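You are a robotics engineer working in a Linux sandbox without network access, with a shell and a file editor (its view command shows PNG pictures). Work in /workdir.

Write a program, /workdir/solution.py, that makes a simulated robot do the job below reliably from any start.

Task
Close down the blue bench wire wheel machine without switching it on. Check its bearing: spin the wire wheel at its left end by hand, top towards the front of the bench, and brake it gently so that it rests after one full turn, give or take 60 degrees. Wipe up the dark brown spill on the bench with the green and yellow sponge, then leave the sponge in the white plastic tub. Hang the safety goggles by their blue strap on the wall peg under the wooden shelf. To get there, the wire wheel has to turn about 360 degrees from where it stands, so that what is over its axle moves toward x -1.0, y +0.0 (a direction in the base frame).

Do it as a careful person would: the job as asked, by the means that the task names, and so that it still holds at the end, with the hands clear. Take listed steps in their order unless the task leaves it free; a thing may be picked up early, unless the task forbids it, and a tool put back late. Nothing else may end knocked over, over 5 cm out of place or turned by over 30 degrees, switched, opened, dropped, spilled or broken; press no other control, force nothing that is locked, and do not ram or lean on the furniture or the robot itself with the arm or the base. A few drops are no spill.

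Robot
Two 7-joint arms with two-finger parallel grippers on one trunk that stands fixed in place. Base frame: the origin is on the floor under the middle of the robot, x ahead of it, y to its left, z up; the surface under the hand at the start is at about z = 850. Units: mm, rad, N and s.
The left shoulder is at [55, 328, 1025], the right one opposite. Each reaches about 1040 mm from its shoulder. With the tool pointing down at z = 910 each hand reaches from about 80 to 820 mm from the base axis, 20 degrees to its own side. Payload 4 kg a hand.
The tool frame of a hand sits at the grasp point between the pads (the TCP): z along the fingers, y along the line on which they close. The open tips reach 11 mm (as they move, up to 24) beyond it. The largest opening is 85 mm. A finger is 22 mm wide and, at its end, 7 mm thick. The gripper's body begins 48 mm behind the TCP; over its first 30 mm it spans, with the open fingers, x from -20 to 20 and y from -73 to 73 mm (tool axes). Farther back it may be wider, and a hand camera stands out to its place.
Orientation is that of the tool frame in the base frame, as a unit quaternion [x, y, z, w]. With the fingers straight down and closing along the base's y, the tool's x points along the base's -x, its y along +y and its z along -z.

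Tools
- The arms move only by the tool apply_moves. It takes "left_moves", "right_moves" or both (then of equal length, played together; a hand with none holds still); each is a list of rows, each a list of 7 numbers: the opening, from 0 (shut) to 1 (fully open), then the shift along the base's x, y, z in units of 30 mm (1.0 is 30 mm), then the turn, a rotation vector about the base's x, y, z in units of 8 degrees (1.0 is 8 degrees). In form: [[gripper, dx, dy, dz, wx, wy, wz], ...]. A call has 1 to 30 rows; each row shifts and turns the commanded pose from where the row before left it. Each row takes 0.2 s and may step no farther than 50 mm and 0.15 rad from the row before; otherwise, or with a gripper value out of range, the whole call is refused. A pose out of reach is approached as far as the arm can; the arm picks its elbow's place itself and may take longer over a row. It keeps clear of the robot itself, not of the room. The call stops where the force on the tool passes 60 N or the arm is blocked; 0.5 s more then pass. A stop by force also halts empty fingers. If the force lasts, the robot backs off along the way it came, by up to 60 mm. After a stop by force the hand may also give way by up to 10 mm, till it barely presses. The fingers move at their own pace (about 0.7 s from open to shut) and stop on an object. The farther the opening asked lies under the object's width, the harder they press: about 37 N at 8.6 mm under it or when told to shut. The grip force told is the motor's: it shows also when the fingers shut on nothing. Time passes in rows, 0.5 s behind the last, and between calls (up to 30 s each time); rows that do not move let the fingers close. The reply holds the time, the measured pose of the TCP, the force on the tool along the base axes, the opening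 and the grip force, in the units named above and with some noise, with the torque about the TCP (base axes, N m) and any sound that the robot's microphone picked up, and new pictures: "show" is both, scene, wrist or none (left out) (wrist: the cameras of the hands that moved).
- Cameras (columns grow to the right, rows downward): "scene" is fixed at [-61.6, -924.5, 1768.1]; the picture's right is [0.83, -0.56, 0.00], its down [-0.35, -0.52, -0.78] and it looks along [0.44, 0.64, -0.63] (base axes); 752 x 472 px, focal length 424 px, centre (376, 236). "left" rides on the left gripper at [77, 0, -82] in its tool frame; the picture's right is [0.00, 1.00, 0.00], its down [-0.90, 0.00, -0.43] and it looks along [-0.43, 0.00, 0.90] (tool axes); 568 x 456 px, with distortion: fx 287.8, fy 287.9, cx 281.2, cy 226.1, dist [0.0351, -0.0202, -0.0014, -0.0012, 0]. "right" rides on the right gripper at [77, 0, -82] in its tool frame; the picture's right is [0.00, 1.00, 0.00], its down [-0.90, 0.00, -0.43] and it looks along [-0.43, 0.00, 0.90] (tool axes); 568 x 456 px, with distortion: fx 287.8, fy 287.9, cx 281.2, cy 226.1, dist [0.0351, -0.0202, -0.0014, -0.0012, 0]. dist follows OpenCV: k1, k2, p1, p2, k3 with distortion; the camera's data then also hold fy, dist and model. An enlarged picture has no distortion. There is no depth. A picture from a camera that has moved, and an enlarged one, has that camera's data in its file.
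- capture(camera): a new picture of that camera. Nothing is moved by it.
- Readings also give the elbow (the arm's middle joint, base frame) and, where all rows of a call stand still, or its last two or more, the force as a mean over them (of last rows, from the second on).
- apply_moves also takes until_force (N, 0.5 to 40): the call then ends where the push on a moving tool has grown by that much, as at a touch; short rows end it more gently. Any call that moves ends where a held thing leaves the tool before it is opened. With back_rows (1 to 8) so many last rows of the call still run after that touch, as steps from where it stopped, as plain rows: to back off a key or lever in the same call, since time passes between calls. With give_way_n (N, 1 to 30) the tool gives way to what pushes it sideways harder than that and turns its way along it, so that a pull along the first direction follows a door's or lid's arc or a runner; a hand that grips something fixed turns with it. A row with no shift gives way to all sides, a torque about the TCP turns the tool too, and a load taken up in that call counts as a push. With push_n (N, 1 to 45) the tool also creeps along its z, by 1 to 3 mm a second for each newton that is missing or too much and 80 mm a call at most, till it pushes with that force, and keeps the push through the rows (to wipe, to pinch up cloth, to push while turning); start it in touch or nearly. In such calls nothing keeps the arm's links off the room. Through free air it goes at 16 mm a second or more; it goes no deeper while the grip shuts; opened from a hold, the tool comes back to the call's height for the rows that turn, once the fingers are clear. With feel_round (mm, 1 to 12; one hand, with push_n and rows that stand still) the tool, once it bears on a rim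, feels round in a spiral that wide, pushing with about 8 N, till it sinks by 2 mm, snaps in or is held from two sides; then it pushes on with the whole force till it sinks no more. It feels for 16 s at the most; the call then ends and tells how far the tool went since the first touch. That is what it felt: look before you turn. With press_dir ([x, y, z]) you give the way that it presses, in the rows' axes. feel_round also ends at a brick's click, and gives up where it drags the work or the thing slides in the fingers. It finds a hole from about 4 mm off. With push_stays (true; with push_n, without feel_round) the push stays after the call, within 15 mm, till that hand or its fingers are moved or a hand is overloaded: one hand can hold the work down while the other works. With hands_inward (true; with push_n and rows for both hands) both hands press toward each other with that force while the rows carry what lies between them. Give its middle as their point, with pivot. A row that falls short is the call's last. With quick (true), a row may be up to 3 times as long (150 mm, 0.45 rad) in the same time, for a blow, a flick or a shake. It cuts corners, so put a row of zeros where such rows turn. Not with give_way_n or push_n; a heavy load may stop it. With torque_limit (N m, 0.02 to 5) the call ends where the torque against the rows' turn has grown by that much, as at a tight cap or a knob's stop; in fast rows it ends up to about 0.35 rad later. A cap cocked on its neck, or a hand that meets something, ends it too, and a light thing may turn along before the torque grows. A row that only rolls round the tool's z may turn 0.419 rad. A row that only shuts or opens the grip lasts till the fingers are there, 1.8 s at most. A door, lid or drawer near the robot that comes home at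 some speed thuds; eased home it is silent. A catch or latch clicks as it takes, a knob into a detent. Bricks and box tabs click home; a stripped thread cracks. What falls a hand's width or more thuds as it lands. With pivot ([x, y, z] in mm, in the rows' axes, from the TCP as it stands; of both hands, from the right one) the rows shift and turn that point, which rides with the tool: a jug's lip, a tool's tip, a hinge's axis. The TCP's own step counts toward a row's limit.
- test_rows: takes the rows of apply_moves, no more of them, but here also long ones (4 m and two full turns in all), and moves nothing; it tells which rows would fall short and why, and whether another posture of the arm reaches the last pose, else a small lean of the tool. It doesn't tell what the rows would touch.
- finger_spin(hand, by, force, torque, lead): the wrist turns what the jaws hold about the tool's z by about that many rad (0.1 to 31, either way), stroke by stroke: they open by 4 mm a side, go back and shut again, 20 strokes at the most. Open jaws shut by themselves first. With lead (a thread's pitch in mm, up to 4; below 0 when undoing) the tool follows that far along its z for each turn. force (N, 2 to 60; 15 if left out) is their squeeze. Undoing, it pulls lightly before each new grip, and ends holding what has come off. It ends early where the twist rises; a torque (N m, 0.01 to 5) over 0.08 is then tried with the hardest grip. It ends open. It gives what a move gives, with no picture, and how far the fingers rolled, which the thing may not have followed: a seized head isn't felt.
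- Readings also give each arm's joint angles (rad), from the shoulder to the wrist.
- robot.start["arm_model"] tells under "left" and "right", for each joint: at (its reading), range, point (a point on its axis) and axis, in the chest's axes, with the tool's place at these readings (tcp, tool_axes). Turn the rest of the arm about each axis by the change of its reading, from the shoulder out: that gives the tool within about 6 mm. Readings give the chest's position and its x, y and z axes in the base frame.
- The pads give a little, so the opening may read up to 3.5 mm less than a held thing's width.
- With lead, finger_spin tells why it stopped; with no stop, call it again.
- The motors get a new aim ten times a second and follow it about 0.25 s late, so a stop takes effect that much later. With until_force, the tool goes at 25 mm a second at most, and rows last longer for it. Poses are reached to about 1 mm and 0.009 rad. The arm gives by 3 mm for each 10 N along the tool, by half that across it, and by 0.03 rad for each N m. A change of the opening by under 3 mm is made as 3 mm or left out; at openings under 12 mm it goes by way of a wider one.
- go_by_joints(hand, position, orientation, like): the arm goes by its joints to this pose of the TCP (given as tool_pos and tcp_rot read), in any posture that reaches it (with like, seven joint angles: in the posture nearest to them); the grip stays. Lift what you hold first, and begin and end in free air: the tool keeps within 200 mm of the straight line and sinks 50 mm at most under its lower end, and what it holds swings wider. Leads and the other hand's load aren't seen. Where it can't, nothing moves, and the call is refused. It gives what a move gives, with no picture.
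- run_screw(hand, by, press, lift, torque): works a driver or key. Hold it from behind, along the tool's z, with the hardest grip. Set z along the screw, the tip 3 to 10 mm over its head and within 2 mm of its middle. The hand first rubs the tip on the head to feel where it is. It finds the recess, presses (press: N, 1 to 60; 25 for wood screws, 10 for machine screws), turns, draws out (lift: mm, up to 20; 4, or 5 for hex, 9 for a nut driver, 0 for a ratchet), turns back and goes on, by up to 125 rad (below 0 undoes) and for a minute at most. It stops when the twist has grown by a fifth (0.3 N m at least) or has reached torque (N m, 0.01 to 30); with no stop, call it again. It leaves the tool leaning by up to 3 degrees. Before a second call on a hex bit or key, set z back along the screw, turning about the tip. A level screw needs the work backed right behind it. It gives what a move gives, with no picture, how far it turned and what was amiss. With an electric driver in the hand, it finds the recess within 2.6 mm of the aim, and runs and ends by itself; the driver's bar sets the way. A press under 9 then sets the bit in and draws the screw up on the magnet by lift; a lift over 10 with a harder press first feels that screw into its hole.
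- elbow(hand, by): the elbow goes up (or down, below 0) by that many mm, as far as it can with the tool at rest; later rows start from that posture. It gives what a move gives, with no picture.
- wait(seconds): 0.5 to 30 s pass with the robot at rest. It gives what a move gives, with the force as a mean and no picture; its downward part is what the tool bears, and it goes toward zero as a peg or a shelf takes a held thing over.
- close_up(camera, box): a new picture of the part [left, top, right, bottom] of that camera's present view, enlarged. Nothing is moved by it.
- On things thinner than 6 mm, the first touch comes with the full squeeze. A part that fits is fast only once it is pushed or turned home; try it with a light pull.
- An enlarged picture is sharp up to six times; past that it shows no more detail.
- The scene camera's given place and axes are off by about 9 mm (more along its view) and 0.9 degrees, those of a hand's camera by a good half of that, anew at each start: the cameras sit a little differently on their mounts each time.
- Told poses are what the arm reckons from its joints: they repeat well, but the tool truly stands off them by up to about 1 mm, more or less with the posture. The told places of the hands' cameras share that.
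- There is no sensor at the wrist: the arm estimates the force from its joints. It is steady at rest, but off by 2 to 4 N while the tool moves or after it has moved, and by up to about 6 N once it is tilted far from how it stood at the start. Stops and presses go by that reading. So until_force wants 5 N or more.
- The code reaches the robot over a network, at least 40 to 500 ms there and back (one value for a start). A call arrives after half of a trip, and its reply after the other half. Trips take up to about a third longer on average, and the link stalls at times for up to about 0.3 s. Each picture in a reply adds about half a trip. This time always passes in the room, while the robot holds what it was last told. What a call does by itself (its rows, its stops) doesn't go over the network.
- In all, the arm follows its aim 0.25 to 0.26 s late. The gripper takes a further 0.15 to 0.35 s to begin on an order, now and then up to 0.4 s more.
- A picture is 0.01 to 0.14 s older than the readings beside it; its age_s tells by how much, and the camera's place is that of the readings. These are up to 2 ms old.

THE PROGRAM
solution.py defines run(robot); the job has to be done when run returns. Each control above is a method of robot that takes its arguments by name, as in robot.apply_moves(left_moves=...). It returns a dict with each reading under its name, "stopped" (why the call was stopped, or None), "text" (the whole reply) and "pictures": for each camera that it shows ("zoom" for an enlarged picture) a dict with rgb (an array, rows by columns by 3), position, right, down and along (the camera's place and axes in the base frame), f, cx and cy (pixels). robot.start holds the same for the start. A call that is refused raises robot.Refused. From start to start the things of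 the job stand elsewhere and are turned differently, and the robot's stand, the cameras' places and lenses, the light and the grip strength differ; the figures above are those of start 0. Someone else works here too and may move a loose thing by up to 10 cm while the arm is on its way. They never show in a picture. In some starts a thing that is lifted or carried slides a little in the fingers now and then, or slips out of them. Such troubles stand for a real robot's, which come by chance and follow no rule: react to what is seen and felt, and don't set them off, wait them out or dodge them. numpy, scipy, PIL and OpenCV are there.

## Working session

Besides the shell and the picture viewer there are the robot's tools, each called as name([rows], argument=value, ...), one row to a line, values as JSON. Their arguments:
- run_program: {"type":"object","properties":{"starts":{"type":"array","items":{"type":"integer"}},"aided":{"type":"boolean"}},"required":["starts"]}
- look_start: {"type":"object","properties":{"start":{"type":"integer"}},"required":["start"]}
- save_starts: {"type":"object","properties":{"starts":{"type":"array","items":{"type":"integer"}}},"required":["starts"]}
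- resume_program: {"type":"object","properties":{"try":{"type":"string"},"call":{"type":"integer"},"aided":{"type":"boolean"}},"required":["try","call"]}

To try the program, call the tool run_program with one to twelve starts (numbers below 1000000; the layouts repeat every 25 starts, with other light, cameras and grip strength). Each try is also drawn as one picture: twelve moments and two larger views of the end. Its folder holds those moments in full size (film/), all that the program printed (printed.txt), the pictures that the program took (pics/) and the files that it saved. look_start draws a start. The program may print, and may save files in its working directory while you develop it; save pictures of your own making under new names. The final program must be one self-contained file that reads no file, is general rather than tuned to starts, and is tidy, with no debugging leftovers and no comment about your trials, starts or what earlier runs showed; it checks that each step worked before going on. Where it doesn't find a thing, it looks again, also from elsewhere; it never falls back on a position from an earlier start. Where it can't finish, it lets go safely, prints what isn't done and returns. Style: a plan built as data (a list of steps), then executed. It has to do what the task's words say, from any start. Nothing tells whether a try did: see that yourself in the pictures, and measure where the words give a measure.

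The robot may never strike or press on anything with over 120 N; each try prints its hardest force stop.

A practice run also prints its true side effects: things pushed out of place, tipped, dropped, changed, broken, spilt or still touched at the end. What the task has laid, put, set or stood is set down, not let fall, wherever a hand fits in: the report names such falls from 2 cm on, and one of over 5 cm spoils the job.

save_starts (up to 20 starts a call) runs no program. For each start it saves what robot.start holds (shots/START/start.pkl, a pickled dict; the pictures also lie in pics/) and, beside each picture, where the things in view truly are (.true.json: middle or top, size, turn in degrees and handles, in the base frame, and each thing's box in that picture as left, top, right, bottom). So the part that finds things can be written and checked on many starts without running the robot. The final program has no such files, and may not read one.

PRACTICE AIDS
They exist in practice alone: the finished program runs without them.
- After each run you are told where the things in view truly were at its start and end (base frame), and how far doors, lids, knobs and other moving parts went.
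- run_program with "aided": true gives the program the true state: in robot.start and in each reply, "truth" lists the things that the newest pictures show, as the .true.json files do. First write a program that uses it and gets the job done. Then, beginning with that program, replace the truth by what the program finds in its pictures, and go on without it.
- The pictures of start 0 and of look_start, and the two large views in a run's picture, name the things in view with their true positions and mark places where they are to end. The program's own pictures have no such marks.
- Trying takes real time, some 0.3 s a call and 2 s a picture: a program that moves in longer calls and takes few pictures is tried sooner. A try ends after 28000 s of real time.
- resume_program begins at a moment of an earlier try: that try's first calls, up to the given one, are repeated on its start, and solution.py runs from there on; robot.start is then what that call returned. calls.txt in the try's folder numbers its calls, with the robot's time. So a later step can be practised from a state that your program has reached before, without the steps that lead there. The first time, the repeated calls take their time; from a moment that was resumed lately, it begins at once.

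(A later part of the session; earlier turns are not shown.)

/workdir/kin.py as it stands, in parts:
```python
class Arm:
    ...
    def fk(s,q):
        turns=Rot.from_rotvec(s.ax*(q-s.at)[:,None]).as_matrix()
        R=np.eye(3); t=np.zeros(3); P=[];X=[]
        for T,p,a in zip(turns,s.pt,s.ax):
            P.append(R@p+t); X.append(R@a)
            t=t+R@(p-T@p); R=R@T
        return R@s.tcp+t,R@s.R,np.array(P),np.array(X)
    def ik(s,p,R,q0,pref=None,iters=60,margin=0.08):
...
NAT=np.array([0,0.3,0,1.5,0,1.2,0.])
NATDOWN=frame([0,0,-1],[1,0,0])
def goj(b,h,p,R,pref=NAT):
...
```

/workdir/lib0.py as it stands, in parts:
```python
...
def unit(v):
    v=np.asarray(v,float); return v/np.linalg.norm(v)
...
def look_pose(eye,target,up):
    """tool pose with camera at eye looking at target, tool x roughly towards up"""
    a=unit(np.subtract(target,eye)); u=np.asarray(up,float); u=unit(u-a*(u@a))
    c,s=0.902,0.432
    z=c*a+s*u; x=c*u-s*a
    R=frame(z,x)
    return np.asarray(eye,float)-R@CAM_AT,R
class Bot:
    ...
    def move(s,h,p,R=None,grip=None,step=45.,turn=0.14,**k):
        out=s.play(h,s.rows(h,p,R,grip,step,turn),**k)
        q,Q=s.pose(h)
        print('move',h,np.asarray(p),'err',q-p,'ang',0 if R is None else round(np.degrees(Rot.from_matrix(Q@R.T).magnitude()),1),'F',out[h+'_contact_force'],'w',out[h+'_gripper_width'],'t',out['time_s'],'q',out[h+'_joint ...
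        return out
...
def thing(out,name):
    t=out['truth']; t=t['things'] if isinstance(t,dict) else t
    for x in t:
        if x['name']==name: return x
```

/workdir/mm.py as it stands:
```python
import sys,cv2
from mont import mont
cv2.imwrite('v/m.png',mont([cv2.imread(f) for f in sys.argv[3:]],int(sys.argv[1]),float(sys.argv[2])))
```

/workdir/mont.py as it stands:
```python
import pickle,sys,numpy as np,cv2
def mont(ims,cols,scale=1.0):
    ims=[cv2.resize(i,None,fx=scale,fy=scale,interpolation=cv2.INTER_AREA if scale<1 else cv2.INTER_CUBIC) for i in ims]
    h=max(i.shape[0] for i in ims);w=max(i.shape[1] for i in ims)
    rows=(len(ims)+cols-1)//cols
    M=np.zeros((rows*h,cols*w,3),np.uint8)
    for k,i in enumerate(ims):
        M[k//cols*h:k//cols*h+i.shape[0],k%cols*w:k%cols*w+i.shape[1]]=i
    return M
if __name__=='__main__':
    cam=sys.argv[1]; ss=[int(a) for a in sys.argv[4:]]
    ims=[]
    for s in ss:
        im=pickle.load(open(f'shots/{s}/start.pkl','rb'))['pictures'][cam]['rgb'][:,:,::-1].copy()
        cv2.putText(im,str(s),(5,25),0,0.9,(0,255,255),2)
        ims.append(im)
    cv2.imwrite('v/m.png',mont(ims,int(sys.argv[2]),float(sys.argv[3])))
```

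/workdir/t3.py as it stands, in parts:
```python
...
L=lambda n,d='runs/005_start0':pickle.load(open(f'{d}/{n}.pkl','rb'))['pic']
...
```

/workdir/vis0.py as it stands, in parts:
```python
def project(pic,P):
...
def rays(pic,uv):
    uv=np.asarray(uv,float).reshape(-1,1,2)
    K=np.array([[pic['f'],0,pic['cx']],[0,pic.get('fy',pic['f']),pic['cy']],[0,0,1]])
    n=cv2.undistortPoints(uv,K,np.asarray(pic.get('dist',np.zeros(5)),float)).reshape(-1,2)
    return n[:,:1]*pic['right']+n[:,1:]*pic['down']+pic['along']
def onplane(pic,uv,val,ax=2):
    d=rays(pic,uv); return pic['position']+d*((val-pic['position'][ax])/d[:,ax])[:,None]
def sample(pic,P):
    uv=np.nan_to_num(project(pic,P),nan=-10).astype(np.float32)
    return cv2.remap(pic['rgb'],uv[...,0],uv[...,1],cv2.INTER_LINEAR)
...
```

```bash
cd /workdir; d=runs/008_start0; head -60 $d/printed.txt | grep -v -e "^left" -e ^chest | cut -c1-190; python3 mm.py 4 0.7 $d/s0.png $d/s60.png $d/s2.png $d/s3.png $d/sp0.png $d/sp1.png $d/sp2.png $d/t0.png $d/t1.png $d/t2.png
```

```text
   sponge {'name': 'sponge', 'centre': [279.0, -116.0, 866.0], 'corners': [[332.0, -125.0, 853.0], [308.0, -70.0, 853.0], [226.0, -107.0, 867.0], [250.0, -162.0, 853.0]], 'top_z': 882.0}
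ik right [0.77, 0.01, -0.0, 1.85, -0.0, 1.28, -0.35] 0.2
goj right [ 279. -116. 1046.] err [ 0.3  0.1 -0.3] t 21.1 q [0.469, 0.023, -0.309, 1.841, 0.01, 1.279, -0.361] None
   sponge {'name': 'sponge', 'centre': [279.0, -116.0, 866.0], 'corners': [[332.0, -125.0, 853.0], [308.0, -70.0, 853.0], [226.0, -107.0, 867.0], [250.0, -162.0, 853.0]], 'top_z': 882.0}
move right [ 279. -116.  976.] err [-0.2 -0.5  0.2] ang 0.5 F [0.2, 1.1, 2.0] w 85.2 t 22.6 q [0.471, 0.094, -0.314, 2.009, 0.024, 1.042, -0.368]
   sponge {'name': 'sponge', 'centre': [279.0, -116.0, 866.0], 'corners': [[332.0, -125.0, 853.0], [308.0, -70.0, 853.0], [226.0, -107.0, 867.0], [250.0, -162.0, 853.0]], 'top_z': 882.0}
move right [ 279. -116.  926.] err [-0.4  0.3  0.3] ang 0.4 F [0.0, 1.4, -0.3] w 85.2 t 24.1 q [0.497, 0.175, -0.314, 2.112, 0.072, 0.862, -0.436]
   sponge {'name': 'sponge', 'centre': [279.0, -116.0, 866.0], 'corners': [[332.0, -125.0, 853.0], [308.0, -70.0, 853.0], [226.0, -107.0, 867.0], [250.0, -162.0, 853.0]], 'top_z': 882.0}
move right [ 279. -116.  881.] err [-0.4  0.7 -0.4] ang 0.3 F [1.1, -0.5, 0.9] w 85.2 t 25.6 q [0.527, 0.276, -0.3, 2.182, 0.127, 0.705, -0.487]
0.62 54.5 4.5
0.55 48.4 6.5
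move right [ 279. -116.  980.] err [ 0.2 -0.4 -1.9] ang 0.3 F [1.3, 0.3, 0.7] w 48.0 t 30.8 q [0.468, 0.093, -0.321, 2.004, 0.028, 1.049, -0.375]
   sponge {'name': 'sponge', 'centre': [279.0, -116.0, 957.0], 'corners': [[332.0, -127.0, 944.0], [306.0, -70.0, 944.0], [227.0, -106.0, 944.0], [252.0, -163.0, 944.0]], 'top_z': 975.0}
move right [ 330. -320. 1050.] err [0.7 1.  0. ] ang 0.4 F [0.2, 0.3, 0.7] w 48.0 t 33.6 q [0.096, -0.073, 0.049, 1.918, 0.009, 1.302, -0.049]
move right [ 370. -270.  895.] err [-0.2 -1.5 -0.4] ang 0.2 F [0.5, -0.1, 0.0] w 48.0 t 36.3 q [0.169, 0.239, -0.014, 2.15, 0.003, 0.75, -0.187]
[0.5, 0.0, 0.0]
STOPPED stopped in row 7 (right hand): the force on the tool changed by as much as was asked; the commanded pose now lies on the row's line, as far along as the tool got
move right [ 370. -270.  872.] err [-0.3 -0.2 11.8] ang 0.2 F [-0.7, 0.7, 3.1] w 48.0 t 39.5 q [0.175, 0.264, -0.014, 2.166, 0.005, 0.71, -0.194]
   sponge {'name': 'sponge', 'centre': [370.0, -270.0, 866.0], 'corners': [[414.0, -301.0, 853.0], [414.0, -240.0, 853.0], [326.0, -240.0, 853.0], [326.0, -301.0, 854.0]], 'top_z': 882.0}
time_s: 41.3
right_tool_pos: [369.7, -368.4, 881.2]
right_tcp_rot: [1.0, 0.002, 0.001, -0.002]
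right_contact_force: [1.6, 5.5, 4.7]
right_torque: [-0.18, 0.29, 0.04]
right_gripper_width: 48.4
right_grip_force: 6.7
right_joint angles: [-0.099, 0.262, 0.04, 2.18, -0.024, 0.7, 0.161]
right_elbow: [168.0, -346.0, 1431.2]
right joints allow a turn about the tool's z of: [4.712, -4.363]
   sponge {'name': 'sponge', 'centre': [370.0, -366.0, 866.0], 'corners': [[414.0, -397.0, 878.0], [415.0, -335.0, 854.0], [326.0, -335.0, 854.0], [326.0, -397.0, 878.0]], 'top_z': 883.0}
move right [ 369.7 -368.4  941.2] err [-0.6 -2.1 -1.8] ang 0.3 F [-0.5, -0.5, 0.7] w 48.0 t 42.6 q [-0.091, 0.148, 0.045, 2.079, -0.003, 0.915, 0.134]
move right [ 330. -320. 1050.] err [ 0.1 -0.1  0.2] ang 0.2 F [-0.2, 1.8, 0.4] w 47.6 t 43.8 q [0.0, -0.077, -0.03, 1.92, -0.002, 1.299, -0.024]
move right [ 370. -270.  895.] err [ 0.7 -0.3 -1.6] ang 0.4 F [0.3, 2.9, -0.3] w 47.6 t 45.5 q [0.103, 0.251, -0.098, 2.14, 0.031, 0.757, -0.22]
STOPPED stopped in row 7 (right hand): the force on the tool changed by as much as was asked; the commanded pose now lies on the row's line, as far along as the tool got
move right [ 370. -270.  872.] err [ 0.7  0.2 11.5] ang 0.1 F [0.3, 1.4, 4.8] w 48.0 t 47.6 q [0.105, 0.271, -0.096, 2.161, 0.035, 0.712, -0.223]
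   sponge {'name': 'sponge', 'centre': [371.0, -270.0, 866.0], 'corners': [[415.0, -300.0, 853.0], [415.0, -239.0, 853.0], [327.0, -239.0, 854.0], [326.0, -300.0, 853.0]], 'top_z': 882.0}
[355.5, -367.9, 877.9] [1.3, 5.8, 8.8]
   sponge {'name': 'sponge', 'centre': [357.0, -365.0, 865.0], 'corners': [[400.0, -397.0, 878.0], [402.0, -335.0, 854.0], [312.0, -334.0, 854.0], [313.0, -396.0, 877.0]], 'top_z': 883.0}
move right [ 355.5 -367.9  937.9] err [-0.8 -2.4 -2.1] ang 0.4 F [-0.8, 1.0, -0.2] w 48.0 t 53.3 q [-0.154, 0.126, -0.021, 2.122, 0.01, 0.895, 0.124]
move right [ 330. -320. 1050.] err [ 0.1  0.3 -0.2] ang 0.4 F [-0.3, 1.4, 0.8] w 48.0 t 54.6 q [-0.066, -0.075, -0.093, 1.92, -0.005, 1.295, -0.019]
ik left [-0.72, 0.38, -0.09, 0.71, 0.04, 1.96, 0.65] 52.7
goj left [ 400.  600. 1250.] err [ 0.   0.6 -0.1] t 57.5 q [-0.705, 0.38, -0.065, 0.716, 0.026, 2.047, 0.66] None
ik right [1.08, 0.93, -0.05, 0.45, 0.04, 1.76, 0.6] 1.5
goj right [ 355.  245. 1030.] err [-0.4 -0.1 -0.9] t 62.1 q [1.072, 0.939, -0.113, 0.428, 0.091, 1.778, 0.59] None
{'name': 'plastic tub', 'centre': [355.0, 245.0, 873.0], 'size': [165.0, 108.0, 46.0], 'yaw': -82.0, 'tilt': 0, 'foot_top_z': [850.0, 896.0]}
move right [355. 245. 950.] err [ 0.8 -0.7  1. ] ang 0.1 F [0.2, 0.1, 0.4] w 48.0 t 63.8 q [1.072, 0.913, -0.065, 0.73, 0.051, 1.501, 0.593]
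{'name': 'plastic tub', 'centre': [355.0, 245.0, 873.0], 'size': [165.0, 108.0, 46.0], 'yaw': -82.0, 'tilt': 0, 'foot_top_z': [850.0, 896.0]}
move right [355. 245. 940.] err [-0.4  0.3  0.9] ang 0.2 F [0.2, -0.2, 2.2] w 48.0 t 65.0 q [1.073, 0.916, -0.066, 0.754, 0.052, 1.471, 0.592]
move right [355. 245. 900.] err [-0.4 -0.1 -1.3] ang 0.1 F [-0.5, 1.2, -1.5] w 48.0 t 66.0 q [1.07, 0.939, -0.068, 0.845, 0.056, 1.361, 0.588]
STOPPED stopped in row 7 (right hand): the force on the tool changed by as much as was asked; the commanded pose now lies on the row's line, as far along as the tool got
```

View /workdir/v/m.png

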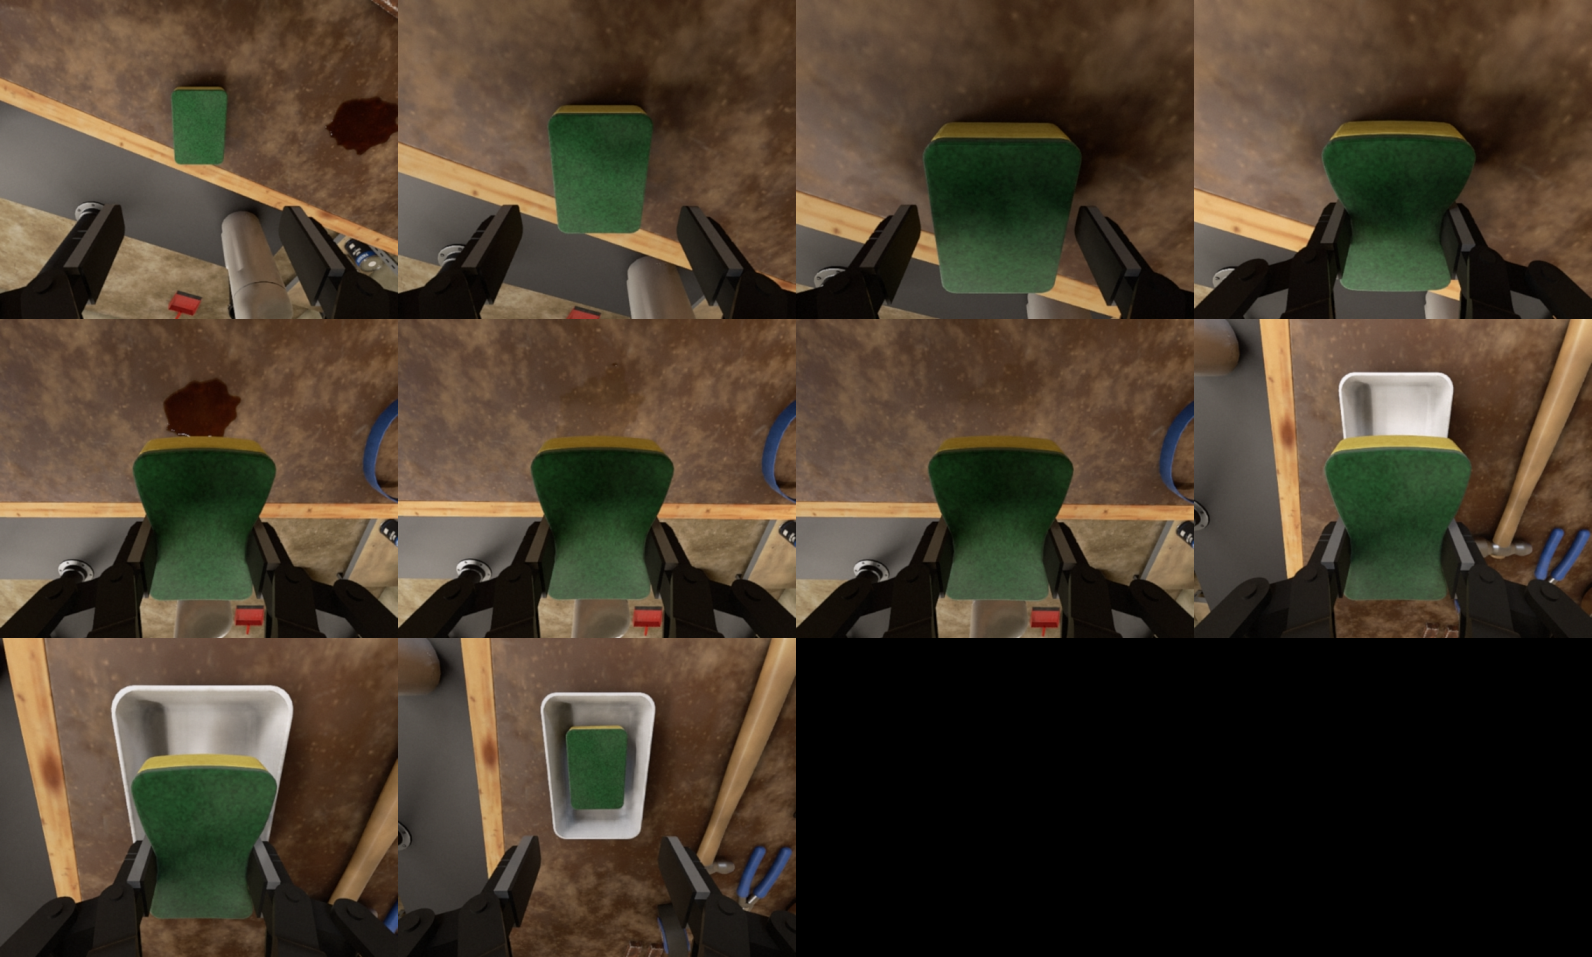

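```bash
cd /workdir; cat > cal0.py <<'E'
from scipy.optimize import least_squares
BENCH=850.
def corrected(pic,m):
    A=np.column_stack([pic['right'],pic['down'],pic['along']]); B=A@Rot.from_rotvec(m[3:]).as_matrix()
    return {**pic,'position':pic['position']+A@m[:3],'right':B[:,0],'down':B[:,1],'along':B[:,2]}
def grain(pic,P):
    im=sample(pic,P).astype(np.float32).sum(2)
    g=np.log(im+30)
    return cv2.GaussianBlur(g,(0,0),1.0)-cv2.GaussianBlur(g,(0,0),6), im>0
def pairs(a,b,reach=14,half=16,res=1.5):
    X,Y=np.meshgrid(np.arange(150,800,res),np.arange(-800,800,res),indexing='ij')
    P=np.dstack([X,Y,np.full_like(X,BENCH)])
    (A,ma),(B,mb)=grain(a,P),grain(b,P)
    k=half+reach; out=[]
    for i in range(k,A.shape[0]-k,half):
        for j in range(k,A.shape[1]-k,half):
            if not (ma[i-half-6:i+half+7,j-half-6:j+half+7].all() and mb[i-k:i+k+1,j-k:j+k+1].all()): continue
            s=cv2.matchTemplate(B[i-k:i+k+1,j-k:j+k+1],A[i-half:i+half+1,j-half:j+half+1],cv2.TM_CCOEFF_NORMED)
            u,v=np.unravel_index(s.argmax(),s.shape)
            if s[u,v]<0.7 or min(u,v)<2 or max(u,v)>2*reach-2: continue
            cu=2*s[u,v]-s[u-1,v]-s[u+1,v]; cv=2*s[u,v]-s[u,v-1]-s[u,v+1]
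            if min(cu,cv)<0.02: continue
            d=np.array([u-reach+(s[u+1,v]-s[u-1,v])/2/cu,v-reach+(s[u,v+1]-s[u,v-1])/2/cv,0])*res
            out.append((P[i,j],P[i,j]+d))
    if not out: return np.zeros((0,2)),np.zeros((0,2))
    out=np.array(out)
    return project(a,out[:,0]),project(b,out[:,1])
def calibrate(pics,verbose=True):
    m=np.zeros(6); sig=np.array([4,4,4,.007,.007,.007])
    for reach in (16,5):
        M=[]
        for i in range(len(pics)):
            for j in range(i):
                ua,ub=pairs(corrected(pics[i],m),corrected(pics[j],m),reach)
                if len(ua): M.append((pics[i],ua,pics[j],ub))
        def res(x):
            r=[(onplane(corrected(a,x*sig),ua,BENCH)-onplane(corrected(b,x*sig),ub,BENCH))[:,:2].ravel() for a,ua,b,ub in M]
            return np.concatenate(r+[x*0.5])
        x=m/sig
        for fs in (3,0.7):
            sol=least_squares(res,x,loss='cauchy',f_scale=fs); x=sol.x
        m=x*sig
        if verbose: print([len(k[1]) for k in M],np.round(m[:3],2).tolist(),np.round(np.degrees(m[3:]),2).tolist(),'med',np.median(np.abs(sol.fun)).round(2))
    return m
def loadpic(f):
    import json
    p={k:(np.array(v) if isinstance(v,list) else v) for k,v in json.load(open(f[:-4]+'.json')).items()}
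    p['rgb']=cv2.imread(f)[:,:,::-1].copy(); return p
E
cat > t5.py <<'E'
exec(open('t3.py').read().split("if __name__")[0]); exec(open('cal0.py').read())
st=pickle.load(open('shots/0/start.pkl','rb'))['pictures']
t=time.time()
calibrate([st['right'],L('r_top')]); print(time.time()-t)
calibrate([st['right'],L('r_top'),L('g_top')])
calibrate([st['right'],L('r_top'),L('g_top'),L('s0','runs/008_start0')])
calibrate([st['left'],L('l_top')])
E
python3 t5.py
```

```text
[240] [-1.28, -1.35, 7.08] [0.12, -0.3, 0.13] med 0.16
[235] [-1.56, -1.31, 6.96] [0.13, -0.22, -0.03] med 0.13
0.3749847412109375
[240, 113, 137] [-1.92, -0.58, 5.2] [0.17, -0.15, -0.14] med 0.17
[236, 121, 129] [-1.88, -0.54, 5.18] [0.17, -0.16, -0.13] med 0.15
[240, 113, 137, 61, 88, 5] [-2.86, -3.68, 4.9] [-0.23, 0.01, -0.34] med 0.37
[235, 114, 127, 55, 81, 6] [-2.95, -3.59, 4.85] [-0.22, 0.03, -0.33] med 0.34
[176] [1.71, 2.89, -2.34] [-0.09, 0.69, -0.52] med 0.18
[164] [2.64, 2.85, -2.49] [-0.1, 0.43, 0.04] med 0.13
```

```bash
cd /workdir; cat > t6.py <<'E'
exec(open('t3.py').read().split("if __name__")[0]); exec(open('cal0.py').read())
st=pickle.load(open('shots/0/start.pkl','rb'))['pictures']
m=calibrate([st['right'],L('r_top'),L('g_top')],False)
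def tri(*obs):
    A=np.zeros((3,3));b=np.zeros(3)
    for pic,uv in obs:
        d=unit(rays(pic,uv)[0]); M=np.eye(3)-np.outer(d,d); A+=M; b+=M@pic['position']
    X=np.linalg.solve(A,b); return X,[np.round(np.linalg.norm(project(p,X)-uv),1) for p,uv in obs]
d='runs/004_start0'
F,S,Fz,Sz=[corrected(L(n,d),m) for n in ['p_front','p_side','p_front_z','p_side_z']]
print({k:v for k,v in Fz.items() if k!='rgb'})
P=np.array([860,-300,1304.])
for name,a,b in [('tip',(867-568,786-456),(1566-1136,778-456)),('plate corner rb',(707-568,561-456),(1213-1136,574-456)),('plate lb',(1023-568,562-456),(1495-1136,564-456)),('plate rt',(709-568,745-456),(1219-1136,768-456)),('root',(864-568,657-456),(1370-1136,659-456))]:
    X,e=tri((Fz,a),(Sz,b)); print(name,X-P,e)
for name,a,b in [('shelf front low right',(644-568,292),(1216-1136,347)),('profile mid',(917-568,150),(1452-1136,154)),('profile low',(973-568,117),(1487-1136,131)),('profile top',(944-568,181),(1471-1136,180)),('strut low',(776-568,208),(1323-1136,215)),('strut top',(757-568,282),(1350-1136,302)),('batten',(698-568,256),(1224-1136,284))]:
    X,e=tri((F,a),(S,b)); print(name,X-P,e)
E
python3 t6.py; python3 - <<'E'
import cv2,pickle
from mont import mont
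ims=[]
for s,box in [(2,(330,0,480,140)),(2,(450,200,600,350)),(1,(310,0,430,120)),(1,(180,210,310,330)),(0,(330,170,440,290)),(16,(350,100,460,210))]:
    im=pickle.load(open(f'/workdir/shots/{s}/start.pkl','rb'))['pictures']['scene']['rgb'][box[1]:box[3],box[0]:box[2],::-1]
    ims.append(cv2.resize(im,(400,400),interpolation=cv2.INTER_CUBIC))
cv2.imwrite('/workdir/v/m.png',mont(ims,3))
E
```

```text
{'position': array([ 535.8, -303.4, 1243.3]), 'right': array([ 0.,  1., -0.]), 'down': array([-0.2,  0. ,  1. ]), 'along': array([1. , 0. , 0.2]), 'f': 1187.6, 'cx': 288.7, 'cy': 230.8, 'age_s': 0.102}
tip [-56.4  -0.6  11.2] [np.float64(0.1), np.float64(0.1)]
plate corner rb [ 49.7 -50.3 -33. ] [np.float64(0.4), np.float64(0.4)]
plate lb [ 48.5  48.7 -33.1] [np.float64(0.7), np.float64(0.7)]
plate rt [ 48.6 -50.4  25.7] [np.float64(1.4), np.float64(1.5)]
root [44.8 -0.8 -4.1] [np.float64(2.2), np.float64(2.2)]
shelf front low right [ -60.1 -199.5   52.7] [np.float64(0.1), np.float64(0.1)]
profile mid [ 55.   82.5 -91.2] [np.float64(0.0), np.float64(0.0)]
profile low [  58.7  151.3 -129.7] [np.float64(1.5), np.float64(1.3)]
profile top [ 54.5 119.3 -53.5] [np.float64(0.9), np.float64(0.7)]
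strut low [  55.5 -100.1  -15.9] [np.float64(0.0), np.float64(0.0)]
strut top [ -34.9 -100.2   53.1] [np.float64(1.0), np.float64(1.2)]
batten [  39.1 -198.3   43.9] [np.float64(1.3), np.float64(1.8)]
```

View /workdir/v/m.png

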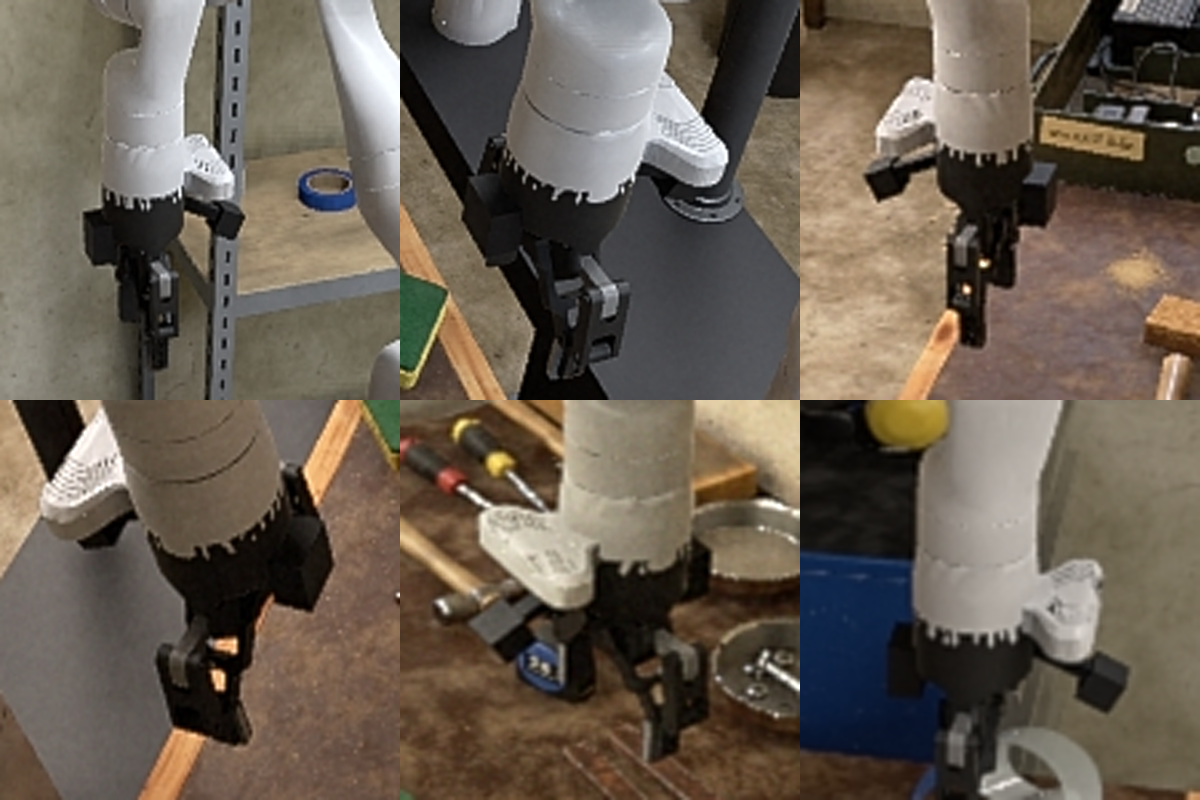

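```bash
cd /workdir; cat > t7.py <<'E'
exec(open('lib0.py').read()); exec(open('kin.py').read())
for s in range(25):
    st=pickle.load(open(f'shots/{s}/start.pkl','rb')); o=[]
    for h in ['left','right']:
        a=Arm(st,h); p=np.array([380,335*(1 if h=='left' else -1),1230.])
        q,e=a.ik(p,NATDOWN,NAT,NAT)
        T=np.array([a.fk(a.at+(q-a.at)*t)[0] for t in np.linspace(0,1,21)])
        o+=[np.round(a.at,1).tolist(),(T.min(0)-p).round().tolist(),(T.max(0)-p).round().tolist()]
    if s<8: print(s,*o)
E
python3 t7.py
cat > e6.py <<'E'
def tiltR(pitch,yaw=0):
    return Rot.from_euler('yz',[-pitch,yaw],degrees=True).as_matrix()@NATDOWN
def run(robot):
    b=Bot(robot); b.arms={h:Arm(robot.start,h) for h in ['left','right']}
    cap=lambda h:robot.capture(camera=h)
    W=thing(robot.start,'wire wheel'); 
    for h,s in [('right',-1),('left',1)]:
        b.move(h,[380,335*s,1230])
        goj(b,h,[380,335*s,1230],NATDOWN); cap(h)
        b.move(h,[530,200*s,1250],tiltR(30)); out=cap(h); W=W or thing(out,'wire wheel')
        b.move(h,[370,170*s,1080],tiltR(0,-70*s)); cap(h)
        b.move(h,[380,335*s,1230],NATDOWN)
    W=np.array(W['pivot']); P=W+[160,50,324]
    h='right'
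    for dy in [60,-120]:
        p,R=look_pose(P+[-300,dy,-20],P+[48,0,0],[0,0,1])
        goj(b,h,p,R); cap(h)
    goj(b,h,[380,-335,1230],NATDOWN)
    h='left'
    p,R=look_pose(W+[-110,350,120],W,[0,0,1])
    goj(b,h,p,R,np.array([0.8,0.9,0,1.6,0,-1.,0])); cap(h)
    robot.close_up(camera=h,box=[206,166,356,286])
E
cat lib0.py kin.py e6.py > solution.py
```

```text
0 [-1.9, -0.3, -1.4, 1.6, -0.3, 1.6, -2.7] [-29.0, -6.0, -101.0] [-0.0, 8.0, 1.0] [1.4, -0.1, 1.3, 1.6, 0.1, 1.6, 3.0] [-6.0, -2.0, -101.0] [-0.0, 2.0, -0.0]
1 [1.7, -0.4, 1.3, 1.6, 0.4, 1.6, 2.7] [-30.0, -6.0, -100.0] [-0.0, 9.0, 3.0] [1.8, -0.5, 1.2, 1.6, 0.5, 1.7, 2.6] [-41.0, -14.0, -101.0] [-0.0, 7.0, 10.0]
2 [-1.9, -0.4, -1.3, 1.6, -0.4, 1.7, -2.6] [-38.0, -10.0, -101.0] [-0.0, 8.0, 6.0] [-1.2, 0.4, -1.8, 1.6, 0.4, 1.7, 2.6] [-6.0, -0.0, -110.0] [9.0, 4.0, -0.0]
3 [-1.9, -0.4, -1.4, 1.6, -0.3, 1.6, -2.6] [-35.0, -8.0, -101.0] [-0.0, 8.0, 4.0] [1.8, -0.5, 1.2, 1.6, 0.5, 1.7, 2.6] [-41.0, -13.0, -101.0] [-0.0, 7.0, 10.0]
4 [1.7, -0.4, 1.3, 1.6, 0.4, 1.6, 2.7] [-30.0, -6.0, -101.0] [-0.0, 9.0, 3.0] [1.8, -0.5, 1.2, 1.6, 0.5, 1.7, 2.6] [-41.0, -14.0, -101.0] [-0.0, 7.0, 10.0]
5 [-1.9, -0.3, -1.4, 1.6, -0.3, 1.6, -2.7] [-30.0, -6.0, -100.0] [-0.0, 8.0, 1.0] [1.4, -0.1, 1.3, 1.6, 0.1, 1.6, 3.0] [-6.0, -2.0, -100.0] [-0.0, 2.0, -0.0]
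6 [1.7, -0.4, 1.3, 1.6, 0.4, 1.6, 2.7] [-30.0, -6.0, -100.0] [-0.0, 9.0, 3.0] [1.8, -0.5, 1.2, 1.6, 0.5, 1.7, 2.6] [-41.0, -14.0, -101.0] [-0.0, 7.0, 10.0]
7 [-1.9, -0.4, -1.4, 1.6, -0.3, 1.6, -2.6] [-35.0, -8.0, -101.0] [-0.0, 8.0, 4.0] [1.8, -0.5, 1.2, 1.6, 0.5, 1.7, 2.6] [-41.0, -14.0, -101.0] [-0.0, 7.0, 10.0]
```

run_program(starts=[11,12,16,3], aided=true)

```text
start 11: the program ran to its end; ended at 43 s after 24 calls; force stops 0; side effects: sponge was laid on the spill, not wiped over it; picture: runs/009_start11/film.png
truly, at the start (base frame, mm): wire wheel middle [650.0, -398.0, 980.0], turned to 0.0 degrees (shut 0.0, open 360.0); sponge middle [209.0, -195.0, 866.0]; plastic tub middle [219.0, -27.0, 873.0], turned 8.0 degrees; safety goggles middle [289.0, -599.0, 887.0], turned 35.0 degrees; steel bar middle [440.0, -270.0, 856.0], turned -90.0 degrees; sanding block middle [480.0, 417.0, 865.0], turned -10.0 degrees; steel bar middle [490.0, -270.0, 856.0], turned -87.0 degrees; cross screwdriver middle [580.0, 257.0, 865.0], turned -82.0 degrees; wire wheel switch middle [567.0, -488.0, 885.0], turned to -0.0 degrees (shut 0.0, open 35.0); tape measure middle [480.0, -83.0, 883.0], turned -70.0 degrees; hammer middle [480.0, 197.0, 866.0], turned -86.0 degrees; washer middle [622.0, -235.0, 865.0], turned 128.0 degrees; nut middle [615.0, -205.0, 868.0], turned -121.0 degrees; flat screwdriver middle [640.0, 257.0, 865.0], turned -93.0 degrees; nut middle [650.0, -249.0, 868.0], turned 139.0 degrees; bolt middle [648.0, -211.0, 873.0], turned 90.0 degrees
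truly, at the end (base frame, mm): wire wheel middle [650.0, -398.0, 980.0], turned to 0.0 degrees (shut 0.0, open 360.0); sponge middle [209.0, -195.0, 866.0]; plastic tub middle [219.0, -27.0, 873.0], turned 8.0 degrees; safety goggles middle [289.0, -599.0, 887.0], turned 35.0 degrees; steel bar middle [440.0, -270.0, 856.0], turned -90.0 degrees; sanding block middle [480.0, 417.0, 865.0], turned -10.0 degrees; steel bar middle [490.0, -270.0, 856.0], turned -87.0 degrees; wire wheel switch middle [567.0, -488.0, 885.0], turned to -0.0 degrees (shut 0.0, open 35.0); cross screwdriver middle [580.0, 257.0, 865.0], turned -82.0 degrees; tape measure middle [480.0, -83.0, 883.0], turned -70.0 degrees; hammer middle [480.0, 197.0, 866.0], turned -86.0 degrees; washer middle [622.0, -235.0, 865.0], turned 128.0 degrees
truly, parts that move: wire wheel turns from 0 (shut) to 360 (open) degrees: 0 at the start, 0 to 0 on the way, 0 at the end; wire wheel switch turns from 0 (shut) to 35 (open) degrees: -0 at the start, -0 to -0 on the way, -0 at the end
move right [ 380 -335 1230] err [-0.8  0.1  0.2] ang 0 F [0.1, 1.2, -1.0] w 85.1 t 1.3 q [1.953, -0.419, 1.286, 1.246, 0.438, 1.979, 2.635]
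ik right [-0.02, 0.05, 0.0, 1.22, -0.0, 1.88, 0.02] 0.2
goj right [ 380. -335. 1230.] err [-0.3  0.   0.4] t 9.9 q [0.005, 0.047, 0.023, 1.218, 0.002, 1.876, 0.017] None
move right [ 530 -200 1250] err [ 0.   0.5 -0.5] ang 0.5 F [-1.1, 0.0, 1.1] w 85.1 t 12.3 q [0.25, 0.096, -0.155, 1.234, 0.211, 1.335, -0.393]
move right [ 370 -170 1080] err [0.7 0.2 1.1] ang 0.3 F [0.5, -0.1, 1.1] w 85.1 t 15.7 q [0.234, 0.103, -0.262, 1.641, 0.023, 1.398, 0.723]
move right [ 380 -335 1230] err [-1.4 -1.1 -0.5] ang 0.3 F [0.3, 1.3, 0.5] w 85.1 t 19.0 q [-0.012, 0.04, 0.014, 1.227, -0.002, 1.869, 0.019]
move left [ 380  335 1230] err [-0.2  0.5  0. ] ang 0 F [1.2, 0.3, 1.1] w 85.1 t 20.5 q [-1.051, 0.426, -1.745, 1.194, 0.461, 1.983, 2.625]
ik left [-0.02, 0.05, 0.0, 1.22, 0.0, 1.88, 0.02] 0.2
goj left [ 380.  335. 1230.] err [0.5 0.1 0. ] t 29.0 q [-0.037, 0.052, -0.021, 1.215, 0.003, 1.878, 0.021] None
move left [ 530  200 1250] err [-0.5 -0.8 -0.4] ang 0.4 F [-0.9, 2.7, 1.3] w 85.1 t 31.4 q [0.218, 0.094, -0.199, 1.241, 0.225, 1.332, -0.417]
move left [ 370  170 1080] err [-0.1  1.2 -0.3] ang 0.6 F [1.3, 0.8, 1.3] w 85.1 t 34.8 q [0.194, 0.103, -0.298, 1.648, 0.021, 1.393, 0.73]
move left [ 380  335 1230] err [-0.3  0.4  0.5] ang 0.1 F [-0.2, 0.5, 1.6] w 85.1 t 38.0 q [-0.042, 0.049, -0.023, 1.216, 0.0, 1.878, 0.017]
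ik right [-2.06, -1.13, -1.55, 2.29, -0.33, -1.23, -1.03] 1.8
REFUSED it found no way there; nothing moved
ik right [-0.33, 0.54, 0.34, 2.15, -2.43, 1.88, 2.64] 1.1
REFUSED it found no way there; nothing moved
ik right [-0.02, 0.05, 0.0, 1.22, -0.0, 1.88, 0.02] 0.2
goj right [ 380. -335. 1230.] err [ 0.4  0.4 -0.1] t 40.9 q [-0.007, 0.045, 0.01, 1.22, 0.0, 1.873, 0.016] None
ik left [0.43, 0.9, 0.06, 1.85, 0.85, -1.48, -0.32] 0.3
REFUSED it found no way there; nothing moved

start 12: the program ran to its end; ended at 37 s after 24 calls; force stops 0; side effects: sponge was laid on the spill, not wiped over it; picture: runs/009_start12/film.png
truly, at the start (base frame, mm): wire wheel middle [850.0, -98.0, 980.0], turned to 0.0 degrees (shut 0.0, open 360.0); sponge middle [518.0, 160.0, 866.0]; plastic tub middle [435.0, 367.0, 873.0], turned -52.0 degrees; safety goggles middle [480.0, -388.0, 887.0], turned 173.0 degrees; tape measure middle [628.0, 250.0, 883.0], turned -70.0 degrees; hammer middle [628.0, 530.0, 866.0], turned -86.0 degrees
truly, at the end (base frame, mm): wire wheel middle [850.0, -98.0, 980.0], turned to 0.0 degrees (shut 0.0, open 360.0); sponge middle [518.0, 160.0, 866.0]; plastic tub middle [435.0, 367.0, 873.0], turned -52.0 degrees; safety goggles middle [480.0, -388.0, 887.0], turned 173.0 degrees; tape measure middle [628.0, 250.0, 883.0], turned -70.0 degrees
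truly, parts that move: wire wheel turns from 0 (shut) to 360 (open) degrees: 0 at the start, 0 to 0 on the way, 0 at the end; wire wheel switch turns from 0 (shut) to 35 (open) degrees: -0 at the start, -0 to -0 on the way, -0 at the end
move right [ 380 -335 1230] err [-0.3  0.6 -0.1] ang 0 F [0.4, 0.3, 0.2] w 85.2 t 1.2 q [-1.059, 0.396, -1.698, 1.192, 0.426, 1.967, 2.665]
ik right [-0.02, 0.05, 0.0, 1.22, -0.0, 1.87, 0.02] 0.2
goj right [ 380. -335. 1230.] err [ 0.1  0.5 -0.5] t 9.6 q [-0.173, 0.054, -0.169, 1.213, 0.012, 1.876, 0.007] None
move right [ 530 -200 1250] err [ 0.2 -1.4  0.3] ang 0.3 F [0.9, -1.6, 1.9] w 85.2 t 12.1 q [0.091, 0.096, -0.335, 1.243, 0.241, 1.326, -0.414]
move right [ 370 -170 1080] err [0.2 0.5 0.4] ang 0.3 F [0.3, 0.1, 1.1] w 85.2 t 15.6 q [0.082, 0.115, -0.445, 1.639, 0.054, 1.398, 0.684]
move right [ 380 -335 1230] err [-0.5 -0.8  0.1] ang 0.5 F [-1.2, 1.5, -0.8] w 85.2 t 18.1 q [-0.168, 0.052, -0.148, 1.213, -0.002, 1.876, 0.016]
move left [ 380  335 1230] err [0.  0.1 0.4] ang 0 F [-0.2, -0.1, 0.3] w 85.2 t 19.3 q [-2.091, -0.339, -1.442, 1.19, -0.363, 1.969, -2.632]
ik left [-0.02, 0.05, 0.0, 1.22, -0.0, 1.87, 0.02] 0.2
goj left [ 380.  335. 1230.] err [-0.1 -0.2  0.3] t 27.7 q [-0.147, 0.052, -0.141, 1.213, 0.009, 1.876, 0.009] None
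move left [ 530  200 1250] err [-0.2 -0.2  0. ] ang 0.4 F [0.3, -1.0, -1.7] w 85.2 t 29.4 q [0.119, 0.099, -0.311, 1.234, 0.241, 1.337, -0.415]
move left [ 370  170 1080] err [-0.2 -0.2 -1.3] ang 0.5 F [1.6, -0.2, -2.5] w 85.2 t 32.2 q [0.101, 0.106, -0.417, 1.651, 0.044, 1.386, 0.698]
move left [ 380  335 1230] err [-0.2  0.9  1.1] ang 0.5 F [1.3, -0.3, -1.6] w 85.2 t 34.7 q [-0.145, 0.051, -0.124, 1.213, -0.003, 1.876, 0.017]
ik right [0.71, 0.95, 0.15, 1.16, 2.34, 1.25, -2.49] 1.1
REFUSED it found no way there; nothing moved
ik right [0.16, 0.76, -0.09, 1.61, 0.13, -1.29, -0.04] 0.7
REFUSED it found no way there; nothing moved
ik right [-0.02, 0.05, 0.0, 1.22, -0.0, 1.87, 0.02] 0.2
goj right [ 380. -335. 1230.] err [ 0.9  0.  -0.4] t 36.3 q [-0.159, 0.058, -0.155, 1.21, 0.012, 1.878, 0.01] None
ik left [-0.04, 1.17, 0.37, 1.11, 1.13, -1.77, -0.94] 0.5
REFUSED it found no way there; nothing moved

start 16: the program ran to its end; ended at 45 s after 24 calls; force stops 0; side effects: sponge was laid on the spill, not wiped over it; picture: runs/009_start16/film.png
truly, at the start (base frame, mm): wire wheel middle [700.0, -348.0, 980.0], turned to 0.0 degrees (shut 0.0, open 360.0); sponge middle [250.0, -264.0, 866.0]; plastic tub middle [325.0, 31.0, 873.0], turned 101.0 degrees; safety goggles middle [388.0, -646.0, 887.0], turned -47.0 degrees; wall peg top [860.0, -300.0, 1304.0], turned -90.0 degrees; steel bar middle [490.0, -220.0, 856.0], turned -90.0 degrees; hammer middle [474.0, 280.0, 866.0], turned -86.0 degrees; sanding block middle [474.0, 500.0, 865.0], turned -10.0 degrees; cross screwdriver middle [574.0, 340.0, 865.0], turned -82.0 degrees; steel bar middle [540.0, -220.0, 856.0], turned -87.0 degrees; wire wheel switch middle [617.0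, -438.0, 885.0], turned to -0.0 degrees (shut 0.0, open 35.0); flat screwdriver middle [634.0, 340.0, 865.0], turned -93.0 degrees; pliers middle [586.0, 98.0, 858.0], turned -85.0 degrees; nut middle [644.0, -166.0, 868.0], turned 139.0 degrees; wire brush middle [704.0, 350.0, 870.0], turned -88.0 degrees; bolt middle [642.0, -128.0, 873.0], turned 90.0 degrees
truly, at the end (base frame, mm): wire wheel middle [700.0, -348.0, 980.0], turned to 0.0 degrees (shut 0.0, open 360.0); sponge middle [250.0, -264.0, 866.0]; plastic tub middle [325.0, 31.0, 873.0], turned 101.0 degrees; safety goggles middle [388.0, -646.0, 887.0], turned -47.0 degrees; wall peg top [860.0, -300.0, 1304.0], turned -90.0 degrees; steel bar middle [490.0, -220.0, 856.0], turned -90.0 degrees; hammer middle [474.0, 280.0, 866.0], turned -86.0 degrees; sanding block middle [474.0, 500.0, 865.0], turned -10.0 degrees; cross screwdriver middle [574.0, 340.0, 865.0], turned -82.0 degrees; steel bar middle [540.0, -220.0, 856.0], turned -87.0 degrees
truly, parts that move: wire wheel turns from 0 (shut) to 360 (open) degrees: 0 at the start, 0 to 0 on the way, 0 at the end; wire wheel switch turns from 0 (shut) to 35 (open) degrees: -0 at the start, -0 to -0 on the way, -0 at the end
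move right [ 380 -335 1230] err [-0.4  0.2 -0.1] ang 0 F [-0.7, -0.3, -0.6] w 85.2 t 1.3 q [1.953, -0.419, 1.288, 1.246, 0.438, 1.979, 2.635]
ik right [-0.02, 0.05, 0.0, 1.22, -0.0, 1.87, 0.02] 0.2
goj right [ 380. -335. 1230.] err [-0.2 -0.2 -0.4] t 10.0 q [0.044, 0.045, 0.068, 1.222, -0.002, 1.873, 0.021] None
move right [ 530 -200 1250] err [ 0.6  0.6 -0.2] ang 0.4 F [0.6, -1.6, 1.4] w 85.2 t 12.5 q [0.29, 0.094, -0.113, 1.236, 0.213, 1.335, -0.401]
move right [ 370 -170 1080] err [-1.4 -1.6  0.4] ang 0.4 F [1.0, 0.0, 1.6] w 85.2 t 16.1 q [0.267, 0.094, -0.22, 1.651, 0.016, 1.395, 0.733]
move right [ 380 -335 1230] err [ 0.7 -0.4  0.2] ang 0.5 F [0.7, 0.2, 0.9] w 85.2 t 19.6 q [0.023, 0.047, 0.054, 1.218, -0.009, 1.876, 0.031]
move left [ 380  335 1230] err [ 0.  -0.2  0. ] ang 0 F [-0.5, 0.3, -0.3] w 85.2 t 21.1 q [-1.049, 0.428, -1.747, 1.194, 0.461, 1.981, 2.623]
ik left [-0.02, 0.05, 0.0, 1.22, -0.0, 1.87, 0.02] 0.2
goj left [ 380.  335. 1230.] err [0.1 0.6 0.5] t 29.7 q [-0.054, 0.052, -0.033, 1.213, 0.0, 1.881, 0.017] None
move left [ 530  200 1250] err [ 0.2 -1.  -0.2] ang 0.4 F [1.1, 1.0, 0.4] w 85.2 t 32.6 q [0.206, 0.093, -0.216, 1.244, 0.236, 1.325, -0.417]
move left [ 370  170 1080] err [-0.1  0.5 -0.4] ang 0.4 F [1.6, -0.6, 0.9] w 85.2 t 36.2 q [0.19, 0.106, -0.319, 1.644, 0.038, 1.398, 0.712]
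move left [ 380  335 1230] err [-0.7  1.1  0.2] ang 0.6 F [-1.9, -0.3, 0.3] w 85.2 t 39.5 q [-0.061, 0.045, -0.035, 1.22, -0.003, 1.874, 0.016]
ik right [-2.0, -1.25, -1.53, 2.1, -0.43, -0.97, -1.0] 1.5
REFUSED it found no way there; nothing moved
ik right [-0.1, 0.58, 0.4, 2.09, -2.6, 1.79, 2.63] 1.1
REFUSED it found no way there; nothing moved
ik right [-0.02, 0.05, 0.0, 1.22, -0.0, 1.87, 0.02] 0.2
goj right [ 380. -335. 1230.] err [ 0.5  0.4 -0.1] t 42.8 q [0.026, 0.047, 0.052, 1.218, -0.007, 1.876, 0.023] None
ik left [0.33, 0.94, 0.11, 1.74, 0.97, -1.51, -0.44] 0.3
REFUSED it found no way there; nothing moved

start 3: the program ran to its end; ended at 44 s after 24 calls; force stops 0; side effects: sponge was laid on the spill, not wiped over it; picture: runs/009_start3/film.png
truly, at the start (base frame, mm): wire wheel middle [700.0, -148.0, 980.0], turned to 0.0 degrees (shut 0.0, open 360.0); sponge middle [388.0, -2.0, 866.0]; plastic tub middle [266.0, 411.0, 873.0], turned -99.0 degrees; safety goggles middle [587.0, -465.0, 887.0], turned -154.0 degrees; tape measure middle [530.0, 254.0, 883.0], turned -70.0 degrees; hammer middle [530.0, 534.0, 866.0], turned -86.0 degrees; wire wheel switch middle [617.0, -238.0, 885.0], turned to -0.0 degrees (shut 0.0, open 35.0); pliers middle [642.0, 352.0, 858.0], turned -85.0 degrees; steel bar middle [490.0, -20.0, 856.0], turned -90.0 degrees; nut middle [665.0, 132.0, 868.0], turned -121.0 degrees; wing nut middle [684.0, 156.0, 874.0], turned -157.0 degrees; steel bar middle [540.0, -20.0, 856.0], turned -87.0 degrees
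truly, at the end (base frame, mm): wire wheel middle [700.0, -148.0, 980.0], turned to 0.0 degrees (shut 0.0, open 360.0); sponge middle [388.0, -2.0, 866.0]; plastic tub middle [266.0, 411.0, 873.0], turned -99.0 degrees; safety goggles middle [587.0, -465.0, 887.0], turned -154.0 degrees; tape measure middle [530.0, 254.0, 883.0], turned -70.0 degrees; hammer middle [530.0, 534.0, 866.0], turned -86.0 degrees; wire wheel switch middle [617.0, -238.0, 885.0], turned to -0.0 degrees (shut 0.0, open 35.0)
truly, parts that move: wire wheel turns from 0 (shut) to 360 (open) degrees: 0 at the start, 0 to 0 on the way, 0 at the end; wire wheel switch turns from 0 (shut) to 35 (open) degrees: -0 at the start, -0 to -0 on the way, -0 at the end
move right [ 380 -335 1230] err [-0.3  0.5 -0.2] ang 0 F [-0.5, -1.3, -0.8] w 85.2 t 1.3 q [1.948, -0.415, 1.29, 1.248, 0.435, 1.976, 2.644]
ik right [-0.02, 0.05, 0.0, 1.22, -0.0, 1.88, 0.02] 0.2
goj right [ 380. -335. 1230.] err [ 0.   0.  -0.1] t 9.9 q [0.017, 0.045, 0.038, 1.22, 0.0, 1.874, 0.021] None
move right [ 530 -200 1250] err [0.  0.6 0. ] ang 0.5 F [-1.7, 0.5, -0.3] w 85.2 t 12.2 q [0.265, 0.094, -0.141, 1.234, 0.215, 1.337, -0.403]
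move right [ 370 -170 1080] err [ 0.5 -0.3 -0.2] ang 0.5 F [-1.5, -0.9, 1.2] w 85.2 t 16.3 q [0.243, 0.101, -0.248, 1.646, 0.017, 1.393, 0.735]
move right [ 380 -335 1230] err [-0.4 -0.5 -0.3] ang 0.3 F [-1.4, -1.3, -0.9] w 85.2 t 19.5 q [0.002, 0.045, 0.026, 1.222, -0.003, 1.874, 0.021]
move left [ 380  335 1230] err [-0.4  0.4  0.2] ang 0 F [1.3, -0.7, -2.8] w 85.2 t 20.9 q [-2.082, -0.321, -1.464, 1.194, -0.346, 1.958, -2.653]
ik left [-0.02, 0.05, 0.0, 1.22, -0.0, 1.88, 0.02] 0.2
goj left [ 380.  335. 1230.] err [-0.3  0.2  0.2] t 29.7 q [-0.171, 0.051, -0.164, 1.215, 0.009, 1.874, 0.01] None
move left [ 530  200 1250] err [ 0.3 -0.5  0. ] ang 0.7 F [-0.2, 0.4, -0.6] w 85.2 t 32.1 q [0.103, 0.108, -0.333, 1.222, 0.246, 1.349, -0.421]
move left [ 370  170 1080] err [0.2 0.4 0. ] ang 0.5 F [1.3, -0.4, -0.8] w 85.2 t 35.5 q [0.077, 0.108, -0.438, 1.646, 0.042, 1.389, 0.703]
move left [ 380  335 1230] err [-0.1  0.3  0.6] ang 0.6 F [0.6, -2.5, -1.0] w 85.2 t 38.6 q [-0.162, 0.051, -0.148, 1.213, 0.002, 1.876, 0.007]
ik right [0.65, 0.69, -0.15, 1.76, 2.42, 1.67, -2.55] 1.0
REFUSED it found no way there; nothing moved
ik right [0.08, 0.53, -0.1, 2.15, 0.17, -1.6, -0.03] 1.0
REFUSED it found no way there; nothing moved
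ik right [-0.02, 0.05, 0.0, 1.22, -0.0, 1.88, 0.02] 0.2
goj right [ 380. -335. 1230.] err [ 0.2 -0.1  0.6] t 42.1 q [0.002, 0.047, 0.026, 1.216, -0.003, 1.876, 0.023] None
ik left [-0.03, 0.93, 0.2, 1.78, 1.3, -1.76, -0.47] 0.3
REFUSED it found no way there; nothing moved
```

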